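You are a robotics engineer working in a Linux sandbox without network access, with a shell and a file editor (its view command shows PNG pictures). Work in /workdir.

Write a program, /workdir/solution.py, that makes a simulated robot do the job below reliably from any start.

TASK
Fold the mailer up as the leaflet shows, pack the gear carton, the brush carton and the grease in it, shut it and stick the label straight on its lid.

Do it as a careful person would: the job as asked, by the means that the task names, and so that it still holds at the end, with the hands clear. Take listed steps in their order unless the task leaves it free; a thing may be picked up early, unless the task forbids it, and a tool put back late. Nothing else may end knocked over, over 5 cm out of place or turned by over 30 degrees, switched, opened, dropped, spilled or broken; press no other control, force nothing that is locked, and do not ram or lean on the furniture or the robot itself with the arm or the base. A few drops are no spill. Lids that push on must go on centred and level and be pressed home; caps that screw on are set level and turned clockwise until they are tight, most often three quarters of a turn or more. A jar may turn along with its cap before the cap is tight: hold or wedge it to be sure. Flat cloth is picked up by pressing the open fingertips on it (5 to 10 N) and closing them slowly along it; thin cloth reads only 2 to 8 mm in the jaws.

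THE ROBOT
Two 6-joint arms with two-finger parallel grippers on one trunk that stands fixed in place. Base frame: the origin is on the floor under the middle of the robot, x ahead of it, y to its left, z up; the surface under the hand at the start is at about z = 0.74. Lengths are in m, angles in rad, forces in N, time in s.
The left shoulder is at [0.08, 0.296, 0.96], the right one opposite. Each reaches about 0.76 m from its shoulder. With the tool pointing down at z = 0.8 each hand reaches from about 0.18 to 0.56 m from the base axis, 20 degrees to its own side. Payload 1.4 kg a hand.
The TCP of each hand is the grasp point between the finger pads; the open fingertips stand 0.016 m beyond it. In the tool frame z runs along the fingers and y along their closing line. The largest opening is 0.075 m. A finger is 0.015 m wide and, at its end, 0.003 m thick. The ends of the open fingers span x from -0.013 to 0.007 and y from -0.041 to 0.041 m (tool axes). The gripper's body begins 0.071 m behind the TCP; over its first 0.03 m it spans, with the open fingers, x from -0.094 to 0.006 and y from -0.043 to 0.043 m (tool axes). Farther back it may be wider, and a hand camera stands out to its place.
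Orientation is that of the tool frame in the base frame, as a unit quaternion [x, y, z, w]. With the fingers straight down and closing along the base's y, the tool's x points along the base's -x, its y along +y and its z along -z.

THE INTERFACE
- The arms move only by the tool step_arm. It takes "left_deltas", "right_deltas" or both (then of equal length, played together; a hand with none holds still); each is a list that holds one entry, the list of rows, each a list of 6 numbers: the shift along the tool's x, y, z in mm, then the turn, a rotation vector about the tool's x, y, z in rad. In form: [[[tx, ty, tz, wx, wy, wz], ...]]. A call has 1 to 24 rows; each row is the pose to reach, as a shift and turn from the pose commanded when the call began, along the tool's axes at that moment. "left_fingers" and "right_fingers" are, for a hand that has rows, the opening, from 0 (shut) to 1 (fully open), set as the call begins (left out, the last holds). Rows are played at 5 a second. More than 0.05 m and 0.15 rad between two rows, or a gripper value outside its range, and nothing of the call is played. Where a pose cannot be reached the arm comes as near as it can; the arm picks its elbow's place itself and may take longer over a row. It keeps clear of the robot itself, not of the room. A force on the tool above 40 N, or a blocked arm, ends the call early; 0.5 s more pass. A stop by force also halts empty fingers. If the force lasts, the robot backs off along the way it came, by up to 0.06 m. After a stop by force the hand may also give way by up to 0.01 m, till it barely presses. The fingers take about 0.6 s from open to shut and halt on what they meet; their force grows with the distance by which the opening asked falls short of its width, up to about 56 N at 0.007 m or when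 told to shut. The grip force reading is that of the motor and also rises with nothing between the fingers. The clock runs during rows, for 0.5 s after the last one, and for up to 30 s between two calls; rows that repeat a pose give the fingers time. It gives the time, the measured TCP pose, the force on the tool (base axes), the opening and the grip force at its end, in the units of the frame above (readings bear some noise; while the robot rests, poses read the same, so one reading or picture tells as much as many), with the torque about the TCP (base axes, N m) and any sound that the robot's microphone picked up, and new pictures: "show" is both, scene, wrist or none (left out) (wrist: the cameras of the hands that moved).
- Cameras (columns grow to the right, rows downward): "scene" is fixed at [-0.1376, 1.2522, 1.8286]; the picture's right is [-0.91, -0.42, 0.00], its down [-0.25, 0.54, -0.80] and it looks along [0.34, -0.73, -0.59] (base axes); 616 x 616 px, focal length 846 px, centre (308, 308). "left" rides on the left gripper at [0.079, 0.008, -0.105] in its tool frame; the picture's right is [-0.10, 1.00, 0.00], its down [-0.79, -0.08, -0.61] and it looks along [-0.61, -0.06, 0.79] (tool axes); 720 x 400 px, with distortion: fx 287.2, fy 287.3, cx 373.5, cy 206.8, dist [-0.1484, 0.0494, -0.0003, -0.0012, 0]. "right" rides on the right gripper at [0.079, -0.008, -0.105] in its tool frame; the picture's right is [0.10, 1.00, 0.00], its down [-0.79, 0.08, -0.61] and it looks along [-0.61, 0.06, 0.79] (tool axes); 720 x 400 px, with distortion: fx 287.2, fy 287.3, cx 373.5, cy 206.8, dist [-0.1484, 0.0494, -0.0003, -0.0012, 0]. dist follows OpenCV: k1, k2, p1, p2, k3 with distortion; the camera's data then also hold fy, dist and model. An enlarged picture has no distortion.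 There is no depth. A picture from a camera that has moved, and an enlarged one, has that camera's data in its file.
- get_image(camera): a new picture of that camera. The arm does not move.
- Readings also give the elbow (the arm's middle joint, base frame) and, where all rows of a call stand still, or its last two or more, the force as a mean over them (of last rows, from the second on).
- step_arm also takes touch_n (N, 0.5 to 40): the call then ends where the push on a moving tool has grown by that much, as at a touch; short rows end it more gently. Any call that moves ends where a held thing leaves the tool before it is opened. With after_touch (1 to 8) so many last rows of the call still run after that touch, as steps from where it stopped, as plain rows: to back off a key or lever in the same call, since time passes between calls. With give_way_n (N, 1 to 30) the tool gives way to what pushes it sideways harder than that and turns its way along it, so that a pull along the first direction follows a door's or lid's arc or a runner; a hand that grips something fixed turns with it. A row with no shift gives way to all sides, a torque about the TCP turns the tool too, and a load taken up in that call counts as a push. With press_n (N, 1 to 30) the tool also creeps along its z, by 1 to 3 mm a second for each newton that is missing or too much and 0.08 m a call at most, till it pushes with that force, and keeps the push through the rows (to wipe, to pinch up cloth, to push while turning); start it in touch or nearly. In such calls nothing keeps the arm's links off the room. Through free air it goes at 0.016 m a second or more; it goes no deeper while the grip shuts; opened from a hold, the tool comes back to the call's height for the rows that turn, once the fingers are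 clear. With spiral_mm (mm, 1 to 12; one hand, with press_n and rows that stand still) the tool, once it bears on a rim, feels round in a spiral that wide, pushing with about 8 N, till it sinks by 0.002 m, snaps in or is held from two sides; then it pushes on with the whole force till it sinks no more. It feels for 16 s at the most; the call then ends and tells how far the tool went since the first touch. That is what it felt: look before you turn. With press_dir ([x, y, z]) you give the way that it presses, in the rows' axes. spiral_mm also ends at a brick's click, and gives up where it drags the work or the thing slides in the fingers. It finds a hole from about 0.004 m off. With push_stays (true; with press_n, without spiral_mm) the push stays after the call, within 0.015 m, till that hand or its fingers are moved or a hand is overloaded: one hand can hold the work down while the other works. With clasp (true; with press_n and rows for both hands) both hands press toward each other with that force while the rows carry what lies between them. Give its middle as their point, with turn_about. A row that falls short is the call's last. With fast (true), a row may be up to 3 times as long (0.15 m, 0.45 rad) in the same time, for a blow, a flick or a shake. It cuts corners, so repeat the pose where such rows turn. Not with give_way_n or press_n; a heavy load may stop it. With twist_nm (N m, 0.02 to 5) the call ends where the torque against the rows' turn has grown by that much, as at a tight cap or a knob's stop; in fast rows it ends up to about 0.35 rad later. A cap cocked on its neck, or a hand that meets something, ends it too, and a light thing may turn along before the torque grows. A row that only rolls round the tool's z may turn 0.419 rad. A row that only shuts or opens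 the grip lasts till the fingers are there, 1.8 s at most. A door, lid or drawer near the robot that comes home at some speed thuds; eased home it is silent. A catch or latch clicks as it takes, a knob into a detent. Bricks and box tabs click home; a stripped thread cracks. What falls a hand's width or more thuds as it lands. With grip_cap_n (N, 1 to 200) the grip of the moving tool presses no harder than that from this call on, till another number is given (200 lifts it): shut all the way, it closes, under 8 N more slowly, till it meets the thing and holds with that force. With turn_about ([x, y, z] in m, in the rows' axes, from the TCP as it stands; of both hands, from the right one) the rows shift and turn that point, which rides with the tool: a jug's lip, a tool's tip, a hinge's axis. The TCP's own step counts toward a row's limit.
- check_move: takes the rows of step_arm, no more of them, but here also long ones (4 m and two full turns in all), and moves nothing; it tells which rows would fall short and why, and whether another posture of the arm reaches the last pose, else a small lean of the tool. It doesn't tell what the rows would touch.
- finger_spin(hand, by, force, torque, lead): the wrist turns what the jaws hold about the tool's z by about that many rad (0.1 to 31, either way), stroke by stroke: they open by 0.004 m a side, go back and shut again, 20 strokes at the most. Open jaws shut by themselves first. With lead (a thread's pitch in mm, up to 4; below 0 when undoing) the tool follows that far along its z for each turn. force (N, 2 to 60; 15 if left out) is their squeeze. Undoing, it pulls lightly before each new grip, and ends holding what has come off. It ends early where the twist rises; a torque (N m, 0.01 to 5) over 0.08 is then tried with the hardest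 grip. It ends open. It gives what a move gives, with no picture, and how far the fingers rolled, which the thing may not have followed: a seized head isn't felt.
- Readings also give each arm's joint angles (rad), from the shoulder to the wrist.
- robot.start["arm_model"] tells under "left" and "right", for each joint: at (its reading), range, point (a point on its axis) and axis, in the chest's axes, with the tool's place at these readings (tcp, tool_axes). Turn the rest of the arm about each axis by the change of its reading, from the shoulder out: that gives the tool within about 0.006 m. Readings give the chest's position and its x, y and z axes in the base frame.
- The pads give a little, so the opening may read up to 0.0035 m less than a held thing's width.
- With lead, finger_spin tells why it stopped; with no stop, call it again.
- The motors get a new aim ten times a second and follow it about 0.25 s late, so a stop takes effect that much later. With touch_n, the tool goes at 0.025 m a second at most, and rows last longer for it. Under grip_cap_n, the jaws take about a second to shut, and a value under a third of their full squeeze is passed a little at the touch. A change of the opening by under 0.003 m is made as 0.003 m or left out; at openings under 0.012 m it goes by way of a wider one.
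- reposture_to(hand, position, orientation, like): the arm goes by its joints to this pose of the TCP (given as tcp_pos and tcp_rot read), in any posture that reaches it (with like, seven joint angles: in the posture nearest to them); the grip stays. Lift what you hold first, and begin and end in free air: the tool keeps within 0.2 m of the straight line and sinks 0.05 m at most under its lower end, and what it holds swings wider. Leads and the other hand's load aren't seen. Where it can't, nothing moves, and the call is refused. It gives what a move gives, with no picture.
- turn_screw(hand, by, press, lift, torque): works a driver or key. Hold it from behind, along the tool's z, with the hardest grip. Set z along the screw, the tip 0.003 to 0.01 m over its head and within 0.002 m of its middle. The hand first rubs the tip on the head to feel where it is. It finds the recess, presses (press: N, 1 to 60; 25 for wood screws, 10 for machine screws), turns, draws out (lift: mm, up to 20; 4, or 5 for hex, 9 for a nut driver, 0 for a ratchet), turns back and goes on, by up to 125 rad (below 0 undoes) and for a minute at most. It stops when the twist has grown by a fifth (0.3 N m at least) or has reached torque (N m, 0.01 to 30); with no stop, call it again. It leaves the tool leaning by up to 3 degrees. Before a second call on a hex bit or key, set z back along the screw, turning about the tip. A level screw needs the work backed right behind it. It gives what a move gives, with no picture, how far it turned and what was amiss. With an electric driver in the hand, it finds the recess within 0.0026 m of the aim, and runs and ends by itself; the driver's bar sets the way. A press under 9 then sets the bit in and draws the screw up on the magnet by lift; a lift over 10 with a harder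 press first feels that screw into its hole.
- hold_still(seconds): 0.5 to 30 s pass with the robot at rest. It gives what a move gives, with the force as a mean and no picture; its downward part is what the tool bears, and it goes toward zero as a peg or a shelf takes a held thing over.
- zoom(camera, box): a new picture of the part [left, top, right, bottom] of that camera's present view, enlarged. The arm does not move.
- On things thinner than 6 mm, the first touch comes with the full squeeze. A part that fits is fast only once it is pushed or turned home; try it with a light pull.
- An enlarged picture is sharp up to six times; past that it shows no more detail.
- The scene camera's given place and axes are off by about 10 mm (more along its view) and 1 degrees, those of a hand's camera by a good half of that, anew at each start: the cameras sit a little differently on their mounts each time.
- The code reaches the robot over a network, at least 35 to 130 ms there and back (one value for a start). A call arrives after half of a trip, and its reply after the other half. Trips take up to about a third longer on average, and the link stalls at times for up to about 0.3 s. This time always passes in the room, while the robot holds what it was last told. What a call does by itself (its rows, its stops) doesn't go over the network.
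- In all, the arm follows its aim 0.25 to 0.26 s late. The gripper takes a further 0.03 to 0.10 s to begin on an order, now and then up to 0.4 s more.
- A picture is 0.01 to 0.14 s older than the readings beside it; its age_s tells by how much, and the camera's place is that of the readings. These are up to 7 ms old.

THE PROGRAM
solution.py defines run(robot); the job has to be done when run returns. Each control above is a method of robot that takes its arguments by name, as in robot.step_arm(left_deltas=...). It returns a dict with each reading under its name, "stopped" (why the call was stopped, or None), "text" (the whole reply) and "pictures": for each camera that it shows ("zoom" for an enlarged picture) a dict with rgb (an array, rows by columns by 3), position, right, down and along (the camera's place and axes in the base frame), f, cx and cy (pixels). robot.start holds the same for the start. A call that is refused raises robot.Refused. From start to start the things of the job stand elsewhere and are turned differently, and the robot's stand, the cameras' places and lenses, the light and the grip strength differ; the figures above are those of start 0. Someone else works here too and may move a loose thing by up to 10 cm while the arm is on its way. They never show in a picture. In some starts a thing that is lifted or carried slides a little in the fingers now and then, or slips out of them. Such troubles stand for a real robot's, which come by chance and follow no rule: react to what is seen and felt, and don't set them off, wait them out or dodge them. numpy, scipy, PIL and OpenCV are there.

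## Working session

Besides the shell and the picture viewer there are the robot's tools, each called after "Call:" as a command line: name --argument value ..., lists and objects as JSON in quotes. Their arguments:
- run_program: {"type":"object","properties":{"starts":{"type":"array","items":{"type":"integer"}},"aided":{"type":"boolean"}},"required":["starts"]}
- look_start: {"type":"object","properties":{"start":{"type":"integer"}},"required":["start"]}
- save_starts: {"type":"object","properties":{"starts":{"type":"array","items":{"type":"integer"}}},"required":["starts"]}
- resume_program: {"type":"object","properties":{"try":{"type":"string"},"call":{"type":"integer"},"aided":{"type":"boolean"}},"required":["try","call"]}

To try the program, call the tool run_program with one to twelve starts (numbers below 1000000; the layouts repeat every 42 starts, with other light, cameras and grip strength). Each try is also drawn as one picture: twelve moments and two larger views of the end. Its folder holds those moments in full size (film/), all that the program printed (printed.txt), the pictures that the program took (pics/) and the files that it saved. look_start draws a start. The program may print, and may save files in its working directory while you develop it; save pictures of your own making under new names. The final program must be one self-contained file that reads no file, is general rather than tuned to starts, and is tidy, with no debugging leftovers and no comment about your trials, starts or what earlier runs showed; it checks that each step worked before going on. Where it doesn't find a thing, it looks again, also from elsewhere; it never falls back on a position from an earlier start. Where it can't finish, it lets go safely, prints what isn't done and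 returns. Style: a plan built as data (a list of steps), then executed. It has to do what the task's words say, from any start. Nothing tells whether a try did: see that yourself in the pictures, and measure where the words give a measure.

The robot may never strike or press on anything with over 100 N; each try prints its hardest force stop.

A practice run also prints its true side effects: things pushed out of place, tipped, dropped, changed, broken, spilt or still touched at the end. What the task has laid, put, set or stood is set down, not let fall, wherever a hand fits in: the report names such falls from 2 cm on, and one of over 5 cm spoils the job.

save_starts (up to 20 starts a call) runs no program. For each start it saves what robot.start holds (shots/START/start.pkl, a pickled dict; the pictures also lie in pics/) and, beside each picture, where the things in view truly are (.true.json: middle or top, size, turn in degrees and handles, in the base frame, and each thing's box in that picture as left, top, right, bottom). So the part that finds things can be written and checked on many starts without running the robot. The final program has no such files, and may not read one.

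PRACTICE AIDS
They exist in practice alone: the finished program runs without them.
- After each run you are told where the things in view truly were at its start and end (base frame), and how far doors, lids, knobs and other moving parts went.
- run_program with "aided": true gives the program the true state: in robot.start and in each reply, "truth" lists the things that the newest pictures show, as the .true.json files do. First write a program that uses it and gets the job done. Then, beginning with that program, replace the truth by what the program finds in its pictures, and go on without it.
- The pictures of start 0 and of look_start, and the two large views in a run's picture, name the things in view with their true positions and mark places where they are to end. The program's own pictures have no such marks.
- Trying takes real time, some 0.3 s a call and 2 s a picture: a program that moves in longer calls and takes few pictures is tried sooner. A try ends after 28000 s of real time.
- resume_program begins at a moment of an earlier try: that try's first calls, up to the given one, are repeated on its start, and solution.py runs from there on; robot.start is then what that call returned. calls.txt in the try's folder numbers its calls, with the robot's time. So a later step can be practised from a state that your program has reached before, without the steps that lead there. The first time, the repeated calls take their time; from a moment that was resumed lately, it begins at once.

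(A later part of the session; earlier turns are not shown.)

```bash
cd /workdir && cat src/e_body.py src/f_hand.py
```

```text
# ---------------------------------------------------------------- the arms' bulk, for many postures at once
# Link axes are those of the level posture: x along the link, y to the left, z up. Balls are (x, y, z, radius) in mm.

LEVEL = np.array([0, 0, np.pi / 2, 0, np.pi / 2, 0])
LEVEL_TOOL = np.array([[0.0, 0, 1], [0, 1, 0], [-1, 0, 0]])
FOREARM = np.array([(0, y, 0, 42) for y in (-12, 12)] + [(x, 0, 60, 42) for x in (30, 80, 130)]
                   + [(175, 0, 60, 40), (210, 0, 60, 36)] + [(245, y, 60, 35) for y in (-12, 12)]) * MM
WRIST = np.array([(35, 0, 40, 28), (74, 0, 50, 31), (74, 0, 75, 31), (74, 0, 0, 33)]) * MM
PALM = np.array([(-44, 0, z, 32) for z in (-130, -157)]
                + [(x, y, -100, 17) for x in (-82, -56, -30, -4) for y in (-31, 0, 31)]
                + [(82, 0, -122, 22), (20, 0, -133, 10), (45, 0, -133, 10)]) * MM
FINGER = np.array([(0, 0, -4, 4), (-10, 0, -14, 5), (3, 0, -14, 5), (-26, 2, -30, 7), (-12, 2, -30, 7), (2, 2, -30, 7),
                   (-42, 5, -48, 10), (-20, 5, -48, 10), (0, 5, -48, 10),
                   (-82, 10, -72, 14), (-56, 10, -70, 14), (-30, 10, -70, 14), (-4, 10, -70, 14)]) * MM
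UPPER_ARM = np.array([(0, 0, z, 40) for z in np.linspace(-40, 220, 6)]) * MM
ARM_BALLS = len(FOREARM) + len(WRIST)


def turns(axis, angles):
    """Rotation matrices about one of the three axes."""
    out = np.zeros(np.shape(angles) + (3, 3))
    i, j = (axis + 1) % 3, (axis + 2) % 3
    out[..., axis, axis] = 1
    out[..., i, i] = out[..., j, j] = np.cos(angles)
    out[..., j, i] = np.sin(angles)
    out[..., i, j] = -out[..., j, i]
    return out


def flat_poses(places):
    """Box frames on the bench from rows of x, y and heading."""
    places = np.asarray(places, float)
    out = np.zeros(places.shape[:-1] + (4, 4))
    out[..., :3, :3], out[..., :2, 3], out[..., 2:, 3] = turns(2, places[..., 2]), places[..., :2], (BENCH + CARD / 2, 1)
    return out


def hand_balls(width):
    finger = FINGER + [0, width / 2, 0, 0]
    return np.vstack([PALM, finger, finger * [1, -1, 1, 1]])


def placed(balls, origin, axes):
    """Balls of a link in the base frame, for many poses of the link."""
    out = np.empty((len(origin), len(balls), 4), np.float32)
    out[..., :3], out[..., 3] = balls[:, :3] @ axes.swapaxes(1, 2) + origin[:, None], balls[:, 3]
    return out


class Linkage:
    """An arm's kinematics in closed form. Places in the arm's upright plane are complex: out + i up."""

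    def __init__(self, chain):
        tool, points, axes = chain.forward(LEVEL)
        self.signs = np.round([axes[0, 2], 1, 1, 1, axes[4, 2], axes[5, 0]])
        self.foot, self.low, self.high = points[0, :2], chain.low, chain.high
        plane = points[:, 0] - self.foot[0] + 1j * points[:, 2]
        self.shoulder, self.upper, self.fore = plane[1], plane[2] - plane[1], plane[3] - plane[2]
        self.neck = plane[4].real - plane[3].real
        self.wrist = apply(inverse(tool @ TIP), [points[4, 0], points[5, 1], points[5, 2]])

    def joints(self, tips):
        """Joint angles for fingertip poses; nan where they are too far."""
        wrist = tips[:, :3, :3] @ self.wrist + tips[:, :3, 3]
        out = wrist[:, :2] - self.foot
        swing = np.arctan2(out[:, 1], out[:, 0])
        rest = turns(2, -swing) @ tips[:, :3, :3] @ LEVEL_TOOL.T
        dip = wrap(np.arctan2(-rest[:, 2, 0], rest[:, 0, 0]) - 1) + 1
        goal = np.hypot(*out.T) + 1j * wrist[:, 2] - self.neck * np.exp(-1j * dip) - self.shoulder
        cosine = (abs(goal) ** 2 - abs(self.upper) ** 2 - abs(self.fore) ** 2) / (2 * abs(self.upper * self.fore))
        elbow = np.arccos(np.where(abs(cosine) < 0.96, cosine, np.nan)) + np.angle(self.fore / self.upper)
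        lift = np.angle(self.upper + self.fore * np.exp(-1j * elbow)) - np.angle(goal)
        return LEVEL + self.signs * np.c_[swing, lift, elbow, dip - lift - elbow, np.arcsin(rest[:, 1, 0].clip(-1, 1)),
                                          np.arctan2(-rest[:, 1, 2], rest[:, 1, 1])]

    def links(self, q):
        """Origins and axes of the upper arm, forearm, wrist and fingertips."""
        swing, lift, elbow, bend, tilt, roll = ((q - LEVEL) * self.signs).T
        plane = turns(2, swing)
        dips = np.cumsum([lift, elbow, bend], 0)
        steps = [self.shoulder + 0 * lift] + [link * np.exp(-1j * dip) for link, dip in zip((self.upper, self.fore, self.neck), dips)]
        origins = [plane[:, :, 0] * at.real[:, None] + np.c_[np.tile(self.foot, (len(q), 1)), at.imag]
                   for at in np.cumsum(steps, 0)]
        axes = [plane @ turns(1, dip) for dip in dips]
        axes.append(axes[2] @ turns(2, tilt) @ turns(0, roll) @ LEVEL_TOOL)
        origins[3] = origins[3] - axes[3] @ self.wrist
        return list(zip(origins, axes))

    def tips(self, q):
        out = np.tile(np.eye(4), (len(q), 1, 1))
        out[:, :3, 3], out[:, :3, :3] = self.links(q)[3]
        return out

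    def balls(self, q, hand, whole=False):
        """The arm with this hand as balls in the base frame: forearm and wrist first."""
        upper, fore, wrist, tip = self.links(q)
        parts = [placed(FOREARM, *fore), placed(WRIST, *wrist), placed(hand, *tip)]
        return np.concatenate(parts + ([placed(UPPER_ARM, *upper)] if whole else []), 1)

    def leeway(self, q):
        return np.nan_to_num(np.minimum(q - self.low, self.high - q).min(-1), nan=-1.0)


class Block:
    """A box-shaped obstacle."""

    def __init__(self, frame, low, high):
        self.frame, self.half = frame @ pose((np.array(low) + high) / 2), (np.array(high) - low) / 2

    @property
    def top(self):
        return self.frame[2, 3] + np.abs(self.frame[2, :3]) @ self.half

    def distances(self, points):
        """Signed distances of points, given as three rows."""
        back = inverse(self.frame).astype(np.float32)
        out = np.abs(back[:3, :3] @ points + back[:3, 3:]) - self.half.astype(np.float32)[:, None]
        inside = np.minimum(out.max(0), 0)
        np.maximum(out, 0, out=out)
        return np.sqrt(np.einsum("ij,ij->j", out, out)) + inside


def least_gaps(blocks, balls):
    """For each set of balls, the least gap to these blocks."""
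    points = np.ascontiguousarray(balls[..., :3].reshape(-1, 3).T, np.float32)
    least = np.ones(points.shape[1], np.float32)
    for block in blocks:
        np.minimum(least, block.distances(points), out=least)
    return (least.reshape(balls.shape[:2]) - balls[..., 3]).min(1)


def ball_gaps(a, b):
    """For each pair of sets of balls, the least gap between them."""
    squares = (a[..., :3] ** 2).sum(-1)[:, :, None] + (b[..., :3] ** 2).sum(-1)[:, None] - 2 * a[..., :3] @ b[..., :3].swapaxes(1, 2)
    return (np.sqrt(np.abs(squares)) - a[:, :, None, 3] - b[:, None, :, 3]).min((1, 2))


TRUNK = [Block(np.eye(4), (-0.1, -0.43, 0.795), (0.17, 0.43, 0.853)),
         Block(np.eye(4), (0.0, 0.245, 0.85), (0.125, 0.355, 1.02)),
         Block(np.eye(4), (0.0, -0.355, 0.85), (0.125, -0.245, 1.02))]


# ---------------------------------------------------------------- moves at the box
# One hand works and the other holds. Moves are written for the box's right side, in mm in the box frame with
# z above the bench; a Cast gives them to the real hands and mirrors them for the left side.

WORKER, HOLDER = "worker", "holder"
CORNER = (6, 0)
MIRROR = np.diag([-1.0, 1, 1, 1])


class Move:
    """Paths of the hands, with the pace and the options to play them by; card and lean tell how the mailer
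    is folded and tilted at their end."""

    def __init__(self, paths, pace=0.03, fingers=None, card=None, lean=None, dwell=0.0, exact=False, firm=False, **options):
        self.paths = {name: waypoints(path) for name, path in paths.items()}
        self.pace, self.fingers, self.card, self.lean = pace, fingers or {}, card or {}, lean
        self.dwell, self.exact, self.firm, self.options = dwell, exact, firm, options


class Cast(namedtuple("Cast", "worker side")):
    """The hand that works, and whether the moves are played as written (1) or mirrored (-1)."""

    def hand(self, role):
        return self.worker if role == WORKER else HANDS[1 - HANDS.index(self.worker)]

    def angles(self, angles):
        swap = {"left": "right", "right": "left"} if self.side < 0 else {}
        return {" ".join(swap.get(word, word) for word in name.split()): angle for name, angle in angles.items()}

    def tip(self, tip):
        return tip if self.side > 0 else MIRROR @ tip @ np.diag([1.0, -1, 1, 1])

    def moves(self, moves):
        cast = [copy(move) for move in moves]
        for move in cast:
            move.paths = {self.hand(role): [(self.tip(tip), push * [self.side, 1, 1]) for tip, push in path]
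                          for role, path in move.paths.items()}
            move.fingers = {self.hand(role): width for role, width in move.fingers.items()}
            move.card = self.angles(move.card)
        return cast


CASTS = [Cast(hand, side) for hand in HANDS for side in (1, -1)]


def _shut_fingers():
    """Points on the shut fingers in the fingertip frame."""
    sections = np.array([(0, -5, 6, 2.5), (30, -36, 8, 6), (48, -52, 8, 14), (66, -95, 8, 24), (87, -95, 8, 24)])
    points = []
    for up in np.r_[0:30:1.5, 30:88:4]:
        x0, x1, thick = (np.interp(up, sections[:, 0], sections[:, k]) for k in (1, 2, 3))
        points += [(x, y, -up) for x in np.linspace(x0, x1, 4) for y in (0, thick, -thick)]
    return np.array(points) * MM


SHUT_FINGERS = _shut_fingers()


def hand_axes(facing, pitch=0.0, roll=0.0):
    """Tool axes in the box frame. Facing 0 looks to the back, 90 to the left; pitch leans the fingertips
    the way the hand faces, roll to the left of that."""
    upright = turn(UP * (90 + facing) * DEG) @ np.diag([-1.0, 1.0, -1.0])
    return upright @ turn([-roll * DEG, 0, 0]) @ turn([0, -pitch * DEG, 0])


def hand_at(x, y, z, axes, point=(0, 0)):
    """Fingertip pose in the box frame that puts this point of the fingertips at the place."""
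    return pose(np.array([x, y, z]) * MM - UP * CARD / 2, hand_axes(*axes)) @ pose([-point[0] * MM, -point[1] * MM, 0])


def behind(frame, panel, spot, edge, axes):
    """Fingertip pose at which the shut fingers touch a panel's outer face. The tips aim at a spot of the flat
    pattern, or nearer to the edge beyond it where the edge would else meet the fingers high up."""
    for x, y in np.linspace(spot, edge, 30):
        tip = pose(apply(frame, [x * MM, y * MM, 0]), hand_axes(*axes))
        points = apply(inverse(frame) @ tip, SHUT_FINGERS)
        depth = np.where(_inside(PANELS[panel][3], points[:, :2] / MM), points[:, 2], -1.0)
        if SHUT_FINGERS[depth.argmax(), 2] > -23 * MM:
            break
    tip[:3, 3] -= frame[:3, 2] * (depth.max() + CARD / 2)
    return tip


def shifted(tip, x, y, z):
    return pose(np.array([x, y, z]) * MM) @ tip


def raised(tip, rise):
    return shifted(tip, 0, 0, rise)


def press(newtons):
    return np.array([0.0, 0.0, -newtons])


def slack(path):
    return [tip for tip, _ in path]


def spring_back(peak):
    """The angle that a crease keeps after being folded to this one."""
    return 0.6 * (peak - 8)


def tilted(y, angle):
    """The box tilted about a line on the bench that runs across it."""
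    return hinge(np.array([0, y * MM, -CARD / 2]), [1, 0, 0], angle * DEG)


def arc(angles, crease, contact, first, last, force=0.0, grip=0.0):
    """Path that folds a crease from one angle to another by pushing on a panel.
    While the panel is low, a push toward the crease keeps its edge from sliding down the finger."""
    panel, spot, edge, stances = contact
    path = []
    for angle in np.linspace(first, last, int(np.ceil(abs(last - first) / 8)) + 1):
        frame = panel_frames({**angles, crease: angle})[panel]
        axes = [np.interp(angle, list(stances), values) for values in zip(*stances.values())]
        inward = np.cross(frame[:3, :3] @ np.r_[PANELS[crease][2], 0], frame[:3, 2])
        push = force * frame[:3, 2] + grip * max(np.cos(angle * DEG), 0) * inward
        path.append((behind(frame, panel, spot, edge, axes), push))
    return path


# ---------------------------------------------------------------- ways to hold the mailer

class Bridge:
    """A pinch on the floor's card between two slots, with the fingertips' corners in the slots."""
    width, span, effort = 0.034, (0.031, 0.037), 1.5

    def __init__(self, x):
        self.tip = hand_at(x + 0.8, 0, 0.5, (-90, 32, 0), CORNER)

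    def take(self, angles):
        down = raised(self.tip, 1.5)
        return [Move({HOLDER: [raised(down, 70), raised(down, 8)]}, fingers={HOLDER: 0.055}, grip_cap_n=200),
                Move({HOLDER: raised(down, 4)}, 0.004, exact=True),
                Move({HOLDER: [down, (down, press(6))]}, 0.005),
                Move({HOLDER: (down, press(6))}, fingers={HOLDER: 0.0}, grip_cap_n=35, rest=8),
                Move({HOLDER: self.tip})]

    def leave(self, angles):
        return [Move({HOLDER: self.tip}, fingers={HOLDER: 0.05}, grip_cap_n=200, rest=2),
                Move({HOLDER: [raised(self.tip, 10), raised(self.tip, 70)]}, 0.02)]


class Pin:
    """Both fingertips press the card on the bench; the press builds up in stages."""
    span = None

    def __init__(self, tip, width):
        self.tip, self.width = tip, width

    def take(self, angles):
        return [Move({HOLDER: [raised(self.tip, 80), raised(self.tip, 8)]}, fingers={HOLDER: self.width}, grip_cap_n=200),
                Move({HOLDER: self.tip}, 0.006, rest=0)] \
            + [Move({HOLDER: (self.tip, press(force))}, 0.006, firm=True) for force in (5, 10, 15)]

    def leave(self, angles):
        return [Move({HOLDER: [self.tip, raised(self.tip, 8)]}, 0.006), Move({HOLDER: raised(self.tip, 80)})]


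class WallPinch:
    """A pinch on the front wall, which stands the box firmly on the bench."""
    width, span, effort = 0.002, (0.0005, 0.006), 0.8
    tip = hand_at(-52, -HALF_DEPTH, 37, (-90, 30, 0))

    def take(self, angles):
        over = shifted(self.tip, 0, -50 * np.cos(angles["front"] * DEG), 0)
        return [Move({HOLDER: [raised(over, 80), raised(over, 30)]}, fingers={HOLDER: 0.032}, grip_cap_n=200),
                Move({HOLDER: over}, 0.01),
                Move({HOLDER: [blend(over, self.tip, 0.5), self.tip]}, 0.002, {HOLDER: 0.0}, {"front": 90}, rest=4),
                Move({HOLDER: (self.tip, press(8))}, 0.005)]

    def leave(self, angles):
        return [Move({HOLDER: self.tip}), Move({HOLDER: self.tip}, fingers={HOLDER: 0.028}, rest=2),
                Move({HOLDER: [raised(self.tip, 30), raised(self.tip, 80)]}, 0.02)]


class TuckPinch:
    """A pinch on the tuck flap of the upright lid."""
    width, span = 0.002, (0.0005, 0.006)
    tip = hand_at(-35, HALF_DEPTH, 190, (-90, 35, 0))

    def bent(self, bend):
        return self.riding({"back": 90, "lid": -bend / 8, "tuck": bend})

    def riding(self, angles):
        return panel_frames(angles)["tuck"] @ inverse(panel_frames({"back": 90})["tuck"]) @ self.tip

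    def take(self, angles):
        over = pose(self.riding(angles)[:3, 3], self.tip[:3, :3])
        return [Move({HOLDER: [shifted(over, -50, 0, 35), shifted(over, -25, 0, 15)]}, fingers={HOLDER: 0.05}, grip_cap_n=200),
                Move({HOLDER: over}, 0.012),
                Move({HOLDER: [blend(over, self.tip, 0.5), self.tip]}, 0.004, {HOLDER: 0.0}, {"lid": 0, "tuck": 0}, rest=4),
                Move({HOLDER: (self.tip, press(4))}, 0.005)]

    def leave(self, angles):
        tip = self.bent(angles["tuck"] if angles["tuck"] > 15 else 0)
        return [Move({HOLDER: tip}, 0.012), Move({HOLDER: tip}, fingers={HOLDER: 0.03}, rest=2),
                Move({HOLDER: [tip @ pose([0, 0, -0.06]), shifted(tip, -90, -40, 30)]}, 0.02)]


class Backstop:
    """A finger behind the back wall, so that the box can be pushed from the front."""
    width, span = 0.042, None
    tip = hand_at(0, HALF_DEPTH + 7, 30, (-90, 30, 0), (0, -21))

    def take(self, angles):
        way = [shifted(self.tip, -150, 15, 90), shifted(self.tip, -40, 15, 30), shifted(self.tip, 0, 8, 0)]
        return [Move({HOLDER: way}, 0.02, {HOLDER: self.width}, grip_cap_n=200), Move({HOLDER: self.tip}, 0.004)]

    def leave(self, angles):
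        return [Move({HOLDER: [shifted(self.tip, 0, 12, 10), shifted(self.tip, -150, 15, 90)]}, 0.02)]

    def bracing(self, path):
        """The worker's path, with the holder pushing back from behind the box."""
        path = waypoints(path)
        return {WORKER: path, HOLDER: [(self.tip, np.array([0, -push[1], 0])) for _, push in path]}


BRIDGES = [Bridge(86), Bridge(-86)]
FLOOR_PIN = Pin(hand_at(-30, 29, 3, (-90, 35, 0), CORNER), 0.044)
FLAP_PIN = Pin(hand_at(-190, 0, 3, (0, 15, 0), CORNER), 0.036)
WALL_PINCH, TUCK_PINCH, BACKSTOP = WallPinch(), TuckPinch(), Backstop()
```

```bash
cd /workdir && cat src/g_moves.py
```

```text
# ---------------------------------------------------------------- folding the walls

def loosen_moves(angles, hold):
    """Tip the blank up on its back crease, then on its front crease: both then stand a little off the bench."""
    moves = []
    for crease, y, top in (("back", HALF_DEPTH, -62), ("front", -HALF_DEPTH, 58)):
        def tipped(angle, pressing=1):
            return raised(tilted(y, angle) @ hold.tip, 1), press(pressing * min(2, abs(angle) / 8))

        for first, last in zip(np.array([0, 1, 2]) * top / 3, np.array([1, 2, 3]) * top / 3):
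            moves.append(Move({HOLDER: [tipped(angle) for angle in np.linspace(first, last, 4)[1:]]}, 0.012,
                              card={crease: abs(last)}, lean=tilted(y, last), dwell=2 * (abs(last) > 50)))
        moves.append(Move({HOLDER: [tipped(angle, 0) for angle in np.linspace(top, 0, 8)[1:]]}, 0.015,
                          card={crease: 28}, lean=np.eye(4)))
    return moves


def front_moves(angles, peak=148):
    """The finger's flank pushes the wall's edge until the wall is steep, then the fingertips press it down."""
    contact = ("front", (45, -104), (45, -113), {30: (90, 30, -22), 100: (90, 30, -5)})
    path = arc(angles, "front", contact, angles["front"], peak, 2.6, 3.0)
    first = shifted(path[0][0], 0, -8, -2)
    back = slack(arc(angles, "front", contact, peak - 6, spring_back(peak) - 15))
    return [Move({WORKER: [raised(first, 70), raised(first, 8), first]}, fingers={WORKER: 0.0}),
            Move({WORKER: [path[0][0]] + path[:2]}, 0.005), Move({WORKER: path[2:4]}, 0.006),
            Move({WORKER: path[4:8]}, 0.006, card={"front": 85}),
            Move({WORKER: path[8:]}, 0.007, card={"front": peak}, exact=True, dwell=3),
            Move({WORKER: back + [raised(back[-1], 50)]}, 0.015, card={"front": spring_back(peak)})]


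def back_moves(angles, peak=150):
    """The finger lifts the tuck flap from its side, slides down the lid and presses the wall."""
    now, stances = angles["back"], {27: (0, 10, 55), 90: (30, 10, 30), 150: (50, 0, 20)}
    tuck = ("tuck", (55, 242), (77, 242), stances)
    wall = ("back", (50, 102), (50, 102), stances)
    first = arc(angles, "back", tuck, now - 7, now - 7)[0][0]
    away = shifted(first, 45, 0, 10)
    rise = arc({**angles, "lid": 6}, "back", tuck, now, 92, 0.8)
    over = [arc({**angles, "lid": 3}, "back", ("lid", (50, y), (82, 222), stances), angle, angle, force)[0]
            for y, angle, force in ((185, 112, 1.0), (170, 124, 1.1), (145, 130, 1.4), (120, 133, 2.0))]
    over += arc(angles, "back", wall, 135, 135, 3.0) + arc(angles, "back", wall, peak, peak, 14)
    back = slack(arc(angles, "back", wall, peak - 6, 125))
    back += slack(arc(angles, "back", ("lid", (50, 185), (82, 222), stances), 112, spring_back(peak) - 15))
    return [Move({WORKER: [raised(away, 60), away, first]}, fingers={WORKER: 0.0}),
            Move({WORKER: rise}, 0.018, card={"back": 92}), Move({WORKER: over[:-1]}, 0.014, card={"back": 140}),
            Move({WORKER: over[-1]}, 0.014, card={"back": peak}, dwell=3),
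            Move({WORKER: back}, 0.02, card={"back": spring_back(peak)}, rest=0),
            Move({WORKER: shifted(back[-1], 60, 0, 20)}, 0.02)]


def ear_moves(angles, end, peak=161):
    """Push an ear round from its outer face, far enough for it to spring back to square."""
    ear, sign = f"right {end} ear", 1 if end == "back" else -1
    stances = {0: (0, 30, 40), 70: (0, 32, 30), 120: (0, 45, 30)} if end == "back" else {0: (100, 45, 0)}
    contact = (ear, (133, 78 * sign), (133, 92 * sign), stances)
    path = arc(angles, ear, contact, angles[ear], peak, 1.0)
    back = slack(arc(angles, ear, contact, peak - 8, spring_back(peak) - 25))
    first = shifted(path[0][0], 0, 9 * sign, 0)
    if end == "back":
        way_in = [shifted(first, 60, -25, 70), shifted(first, 45, 0, 25), shifted(first, 25, 0, 3)]
    else:
        way_in = [raised(first, 70)]
    return [Move({WORKER: way_in + [first]}, 0.02, fingers={WORKER: 0.0}),
            Move({WORKER: path}, 0.008, card={ear: peak}, exact=True, dwell=2),
            Move({WORKER: back + [shifted(back[-1], 20, -15 * sign, 55)]}, 0.012, card={ear: spring_back(peak)})]


def square_back_moves(angles, peak=93):
    """Folding the ears leaves the back wall leaning; a push on the lid's wing stands it up again."""
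    contact = ("right wing", (115, 178), (130, 178), {0: (10, 25, 48)})
    path = arc({**angles, "lid": 6, "right wing": 6}, "back", contact, angles["back"], peak, 0.8)
    first = slack(arc(angles, "back", contact, angles["back"] - 8, angles["back"] - 8))[0]
    last = slack(arc(angles, "back", contact, 76, 76))[0]
    return [Move({WORKER: [shifted(first, 60, -50, 30), shifted(first, 45, 0, 15), first]}, fingers={WORKER: 0.0}),
            Move({WORKER: path}, 0.014, card={"back": peak}, exact=True),
            Move({WORKER: [last, shifted(last, 50, 0, 15)]}, 0.012, card={"back": 87})]


SIDE_CONTACT = ("right inner", (190, -10), (212, -10), {15: (0, 25, 40), 50: (0, 30, 42), 90: (0, 38, 22)})


def raise_side_moves(angles):
    """The holder tips the box back so that a finger gets under the side flap's end and swings it upright."""
    grip, give = WALL_PINCH.tip, 0 if angles["left inner"] > 45 else 12
    tipped = [tilted(HALF_DEPTH, -24 * share) @ hinge(np.array([0, -HALF_DEPTH * MM, 0]), [1, 0, 0], give * share * DEG) @ grip
              for share in (0, 0.5, 1)]
    path = arc(angles, "right outer", SIDE_CONTACT, 14, 97, 0.9, 0.4)
    back = slack(arc(angles, "right outer", SIDE_CONTACT, 85, 35))
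    under = hand_at(198, -26, 7, (0, 25, 42))
    away = shifted(under, 36, 0, 0)
    return [Move({WORKER: [raised(away, 100), raised(away, 50)]}, fingers={WORKER: 0.0}),
            Move({HOLDER: tipped}, 0.006, lean=tilted(HALF_DEPTH, -24)),
            Move({WORKER: [away, under]}, 0.01),
            Move({HOLDER: [tipped[2], tipped[1], raised(grip, 2)], WORKER: [under, raised(under, 5), path[0]]}, 0.005,
                 card={"right outer": 14}, lean=np.eye(4)),
            Move({HOLDER: (grip, press(8))}),
            Move({WORKER: path}, 0.014, card={"right outer": 97}, dwell=2),
            Move({WORKER: back + [shifted(back[-1], 15, 0, 60)]}, 0.025, card={"right outer": 50})]


def astride(width):
    return hand_at(96.5 - width / 2, -6, 20, (0, 38, 0), (3, 0))


def roll_side_moves(angles):
    """One finger rolls the inner wall over and down, the other comes down behind the outer wall; then they shut."""
    wide = 52

    def rolled(roll):
        top = min(0.7 * roll, 88)
        return {"right outer": 91, "right top": top, "right inner": roll - top}

    def rolling(roll, width=wide, reach=191):
        frame = panel_frames(rolled(roll))["right inner"]
        x, _, z = apply(frame, np.array([reach, 0, -1.4]) * MM) / MM + [0, 0, 1.4]
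        pad = x + np.interp(roll, (60, 110), (2.5, 0))
        tip = hand_at(pad, -6, z, (0, 38, np.interp(roll, (0, 70), (22, 0))), (3, width / 2))
        return tip, np.interp(roll, (0, 40), (1, 2.2)) * frame[:3, 2] if roll < 125 else press(2.5)

    flat = {**angles, "right top": 0, "right inner": 0}
    rise = [(tip @ pose([0, -wide / 2 * MM, 0]), push)
            for tip, push in arc(flat, "right outer", SIDE_CONTACT, angles["right outer"] - 7, 91, 0.8)]
    first = rise[0][0]
    return [Move({WORKER: [shifted(first, 45, 0, 45), shifted(first, 25, 0, 15), first]},
                 fingers={WORKER: wide * MM}, grip_cap_n=200),
            Move({WORKER: rise}, 0.014, card=rolled(0)),
            Move({WORKER: [rolling(roll) for roll in range(10, 51, 10)]}, 0.007, card=rolled(50)),
            Move({WORKER: [rolling(roll) for roll in range(60, 101, 10)]}, 0.007, card=rolled(100)),
            Move({WORKER: rolling(120, 48, 195)}, 0.005, {WORKER: 0.048}),
            Move({WORKER: rolling(138, 42, 200)}, 0.005, {WORKER: 0.042}),
            Move({WORKER: rolling(152, 36, 206)}, 0.005, {WORKER: 0.036}),
            Move({WORKER: (astride(27), press(1))}, 0.003, {WORKER: 0.027}),
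            Move({WORKER: (astride(19), press(1))}, 0.003, {WORKER: 0.019}, {"right outer": 90, "right top": 82, "right inner": 98})]


def seat_moves():
    """Squeeze the rolled wall, bear down on it and ease the grip: the tabs pass over their slots and drop in."""
    grip = astride(12)
    return [Move({WORKER: astride(14)}, 0.003, {WORKER: 0.014}),
            Move({WORKER: (grip, press(2))}, fingers={WORKER: 0.0}, grip_cap_n=20, rest=4),
            Move({WORKER: (grip, press(12))}),
            Move({WORKER: (grip, press(6))}, 0.003, {WORKER: 0.012}, grip_cap_n=200, rest=3),
            Move({WORKER: grip}, dwell=1)]


def leave_side_moves():
    grip = astride(12)
    return [Move({WORKER: grip}, fingers={WORKER: 0.028}, rest=2), Move({WORKER: [raised(grip, 50), raised(grip, 95)]}, 0.02)]


# ---------------------------------------------------------------- packing

def pick_moves(grasp, width):
    return [Move({WORKER: [raised(grasp, 70), raised(grasp, 35)]}, fingers={WORKER: min(width + 0.026, 0.075)}, grip_cap_n=200),
            Move({WORKER: grasp}, 0.008),
            Move({WORKER: grasp}, fingers={WORKER: 0.0}, grip_cap_n=15, rest=6),
            Move({WORKER: [raised(grasp, 15), raised(grasp, 40)]}, 0.015, carrying=True)]


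def put_moves(grasp, width, rise):
    return [Move({WORKER: [raised(grasp, rise), raised(grasp, 15)]}, 0.02, carrying=True),
            Move({WORKER: (grasp, press(1))}, 0.004, carrying=True),
            Move({WORKER: grasp}, fingers={WORKER: width + 0.008}, grip_cap_n=200, rest=2),
            Move({WORKER: [raised(grasp, 25), raised(grasp, rise)]}, 0.015)]


# ---------------------------------------------------------------- wings, tuck flap and lid

def wing_moves(angles, peak=152):
    """Push a wing round from behind, far enough for it to spring back to about square."""
    wing = "right wing"
    contact = (wing, (121, 181), (130, 181), {0: (90, 45, 0), 90: (75, 45, -12), 150: (55, 50, -15)})
    path = arc(angles, wing, contact, angles[wing], peak, 1.8)
    back = slack(arc(angles, wing, contact, peak - 8, spring_back(peak) - 25))
    first = shifted(path[0][0], 0, 10, 0)
    return [Move({WORKER: [shifted(first, 60, -30, 20), shifted(first, 45, 0, 10), first]}, 0.02, {WORKER: 0.0}),
            Move({WORKER: path}, 0.008, card={wing: peak}, exact=True, dwell=2),
            Move({WORKER: back + [shifted(back[-1], 50, -20, 20)]}, 0.012, card={wing: spring_back(peak)})]


def bend_tuck_moves(angles, peak=74):
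    rest = spring_back(peak)
    return [Move({HOLDER: [(TUCK_PINCH.bent(bend), press(3)) for bend in np.linspace(0, peak, 9)]}, 0.012,
                 card={"tuck": peak}, dwell=2),
            Move({HOLDER: [TUCK_PINCH.bent(bend) for bend in np.linspace(peak, rest, 5)]}, 0.012, card={"tuck": rest})]


def on_tuck(angles, lid, tuck, force=0.0):
    """The worker's fingertips on the tuck flap's face; the push has a part toward the crease, to hold the lid up."""
    frame = panel_frames({**angles, "lid": lid, "tuck": tuck})["tuck"]
    tip = behind(frame, "tuck", (0, 255), (0, 275), (75, 50, -15))
    return tip, force * (frame[:3, 2] - frame[:3, 1] * max(0.0, np.cos(tuck * DEG)))


def lower_lid_moves(angles):
    """Swing the lid down far enough for it to spring back to half open."""
    now = angles["tuck"]
    first = on_tuck(angles, angles["lid"] - 4, now)[0]
    down = [on_tuck(angles, lid, now + lid / 6, 0.3 + lid / 110) for lid in np.linspace(angles["lid"], 76, 9)]
    up = [on_tuck(angles, lid, now)[0] for lid in (66, 55, 42, 34)]
    return [Move({WORKER: [shifted(first, 110, 0, 25), shifted(first, 30, 0, 20), first]}, 0.02, {WORKER: 0.0}),
            Move({WORKER: down}, 0.014, card={"lid": 76}, dwell=1),
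            Move({WORKER: up + [shifted(up[-1], 20, -45, 0)]}, 0.014, card={"lid": 41})]


def curl_tuck_moves(angles, peak=114):
    """The finger's flank pushes the tuck flap's edge toward the lid's hinge, which bends the flap under."""
    def on_edge(lid, tuck, force=0.0):
        edge = apply(panel_frames({**angles, "lid": lid, "tuck": tuck})["tuck"], [0, 0.2755, 0])
        tip = hand_at(-14, edge[1] / MM - 7, edge[2] / MM - 14, (90, 40, -6))
        return tip, force * unit(np.array([0, HALF_DEPTH, WALL]) * MM - edge)

    path = [on_edge(*stage) for stage in np.linspace((angles["lid"], angles["tuck"], 0.8), (42, peak, 2.8), 9)]
    back = [on_edge(*stage)[0] for stage in np.linspace((42, peak), (42, spring_back(peak) - 10), 4)]
    first = shifted(path[0][0], 0, -12, 0)
    return [Move({WORKER: [raised(first, 40), first]}, 0.015, {WORKER: 0.0}),
            Move(BACKSTOP.bracing(path[:5]), 0.005), Move(BACKSTOP.bracing(path[5:]), 0.005, card={"tuck": peak}, dwell=1),
            Move(BACKSTOP.bracing(back + [shifted(back[-1], 0, -15, 0), shifted(back[-1], 0, -15, 45)]), 0.01,
                 card={"tuck": spring_back(peak)})]


def tuck_in_moves(angles):
    """A finger on the tuck flap's face leads it in behind the front wall."""
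    lid, now = angles["lid"], angles["tuck"]
    first = on_tuck(angles, lid - 5, now)[0]
    curl = [on_tuck(angles, *stage) for stage in np.linspace((lid, now, 0.5), (54, 115, 3.6), 7)]
    enter = [on_tuck(angles, *stage) for stage in ((60, 115, 3.6), (66, 113, 3.6), (71, 108, 3.4))]
    last = enter[-1][0]
    return [Move({WORKER: [shifted(first, 0, -10, 20), first]}, 0.012, {WORKER: 0.0}),
            Move(BACKSTOP.bracing(curl[:4]), 0.005), Move(BACKSTOP.bracing(curl[4:]), 0.005, card={"lid": 54, "tuck": 115}),
            Move(BACKSTOP.bracing(enter[:1]), 0.005), Move(BACKSTOP.bracing(enter[1:]), 0.005, card={"lid": 67, "tuck": 104}),
            Move(BACKSTOP.bracing([last, shifted(last, 0, -18, 3)]), 0.005)]


def press_lid_moves(angles):
    contact = ("lid", (0, 208), (0, 208), {0: (60, 35, -10)})
    path = arc({**angles, "tuck": 95}, "lid", contact, angles["lid"] - 6, 90, 2.0)
    return [Move({WORKER: [shifted(path[0][0], 0, -45, 15), raised(path[0][0], 15)]}, 0.02, {WORKER: 0.0}),
            Move({WORKER: path}, 0.005, card={"lid": 91, "tuck": 88}), Move({WORKER: (path[-1][0], press(5))}, 0.005, dwell=2),
            Move({WORKER: [path[-1][0], raised(path[-1][0], 40)]}, 0.008)]


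# ---------------------------------------------------------------- the label
# Label frame: origin in the middle of the end that stands out over the feeder, y along the label, z up.

LABEL_WIDTH, LABEL_LENGTH = 0.056, 0.080
LID_TOP = pose([0, 0, 57.2 * MM], turn([2.2 * DEG, 0, 0]))
LABEL_MIDDLE = 20.7


def label_pinch(reach, rise, slope, skew):
    """Fingertip pose in the label frame: so far in from the end and so high (mm), pointing down the slope."""
    return pose(np.array([0, reach, rise]) * MM, hand_axes(90, skew, slope - 90))


def take_label_moves(slope, skew):
    pinch = label_pinch(15, 2, slope, skew)
    away = shifted(pinch, 0, -30, 0)
    return [Move({WORKER: [raised(away, 30), away]}, fingers={WORKER: 0.024}, grip_cap_n=200),
            Move({WORKER: pinch}, 0.005),
            Move({WORKER: pinch}, fingers={WORKER: 0.0}, rest=5),
            Move({WORKER: shifted(pinch, 0, 0, 15)}, 0.003),
            Move({WORKER: shifted(pinch, 0, 10, 40)}, 0.004),
            Move({WORKER: shifted(pinch, 0, 10, 85)}, 0.005)]


def lay_label_moves(place, skew, free=69.0, slope=48):
    """Set the label's far end down, lower the rest about it and draw the lower finger out from under it."""
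    def holding(angle, *shift):
        at = label_pinch(80 - free * np.cos(angle * DEG) + (slope - angle) / 40, free * np.sin(angle * DEG), slope - 3, skew)
        return place @ (shifted(at @ pose([0, -0.005, 0]), *shift) if shift else at)

    touch = holding(slope + 2)
    return [Move({WORKER: [raised(touch, 30), raised(touch, 10)]}, 0.02, carrying=True),
            Move({WORKER: [holding(angle) for angle in np.linspace(slope + 2, 5, 7)]}, 0.003, carrying=True),
            Move({WORKER: holding(5, 0, 0, 0)}, fingers={WORKER: 0.01}, rest=2),
            Move({WORKER: holding(5, 0, -12, -1)}, 0.002), Move({WORKER: holding(5, 0, -30, 0)}, 0.003),
            Move({WORKER: holding(5, 0, -35, 50)}, 0.02)]


def smooth_label_moves(place):
    """Dab the label down from its far end to its near end."""
    tips = [pose(apply(place, [0, y * MM, 0])) @ hand_at(0, 0, 1.4, (0, 15, 0), CORNER) for y in (72, 56, 40, 24, 7)]
    moves = [Move({WORKER: raised(tips[0], 40)}, fingers={WORKER: 0.028})]
    for tip in tips:
        moves += [Move({WORKER: raised(tip, 10)}, 0.02, rest=0), Move({WORKER: [tip, (tip, press(4))]}, 0.005),
                  Move({WORKER: [tip, raised(tip, 10)]}, 0.01, rest=0)]
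    return moves + [Move({WORKER: raised(tips[-1], 50)})]
```

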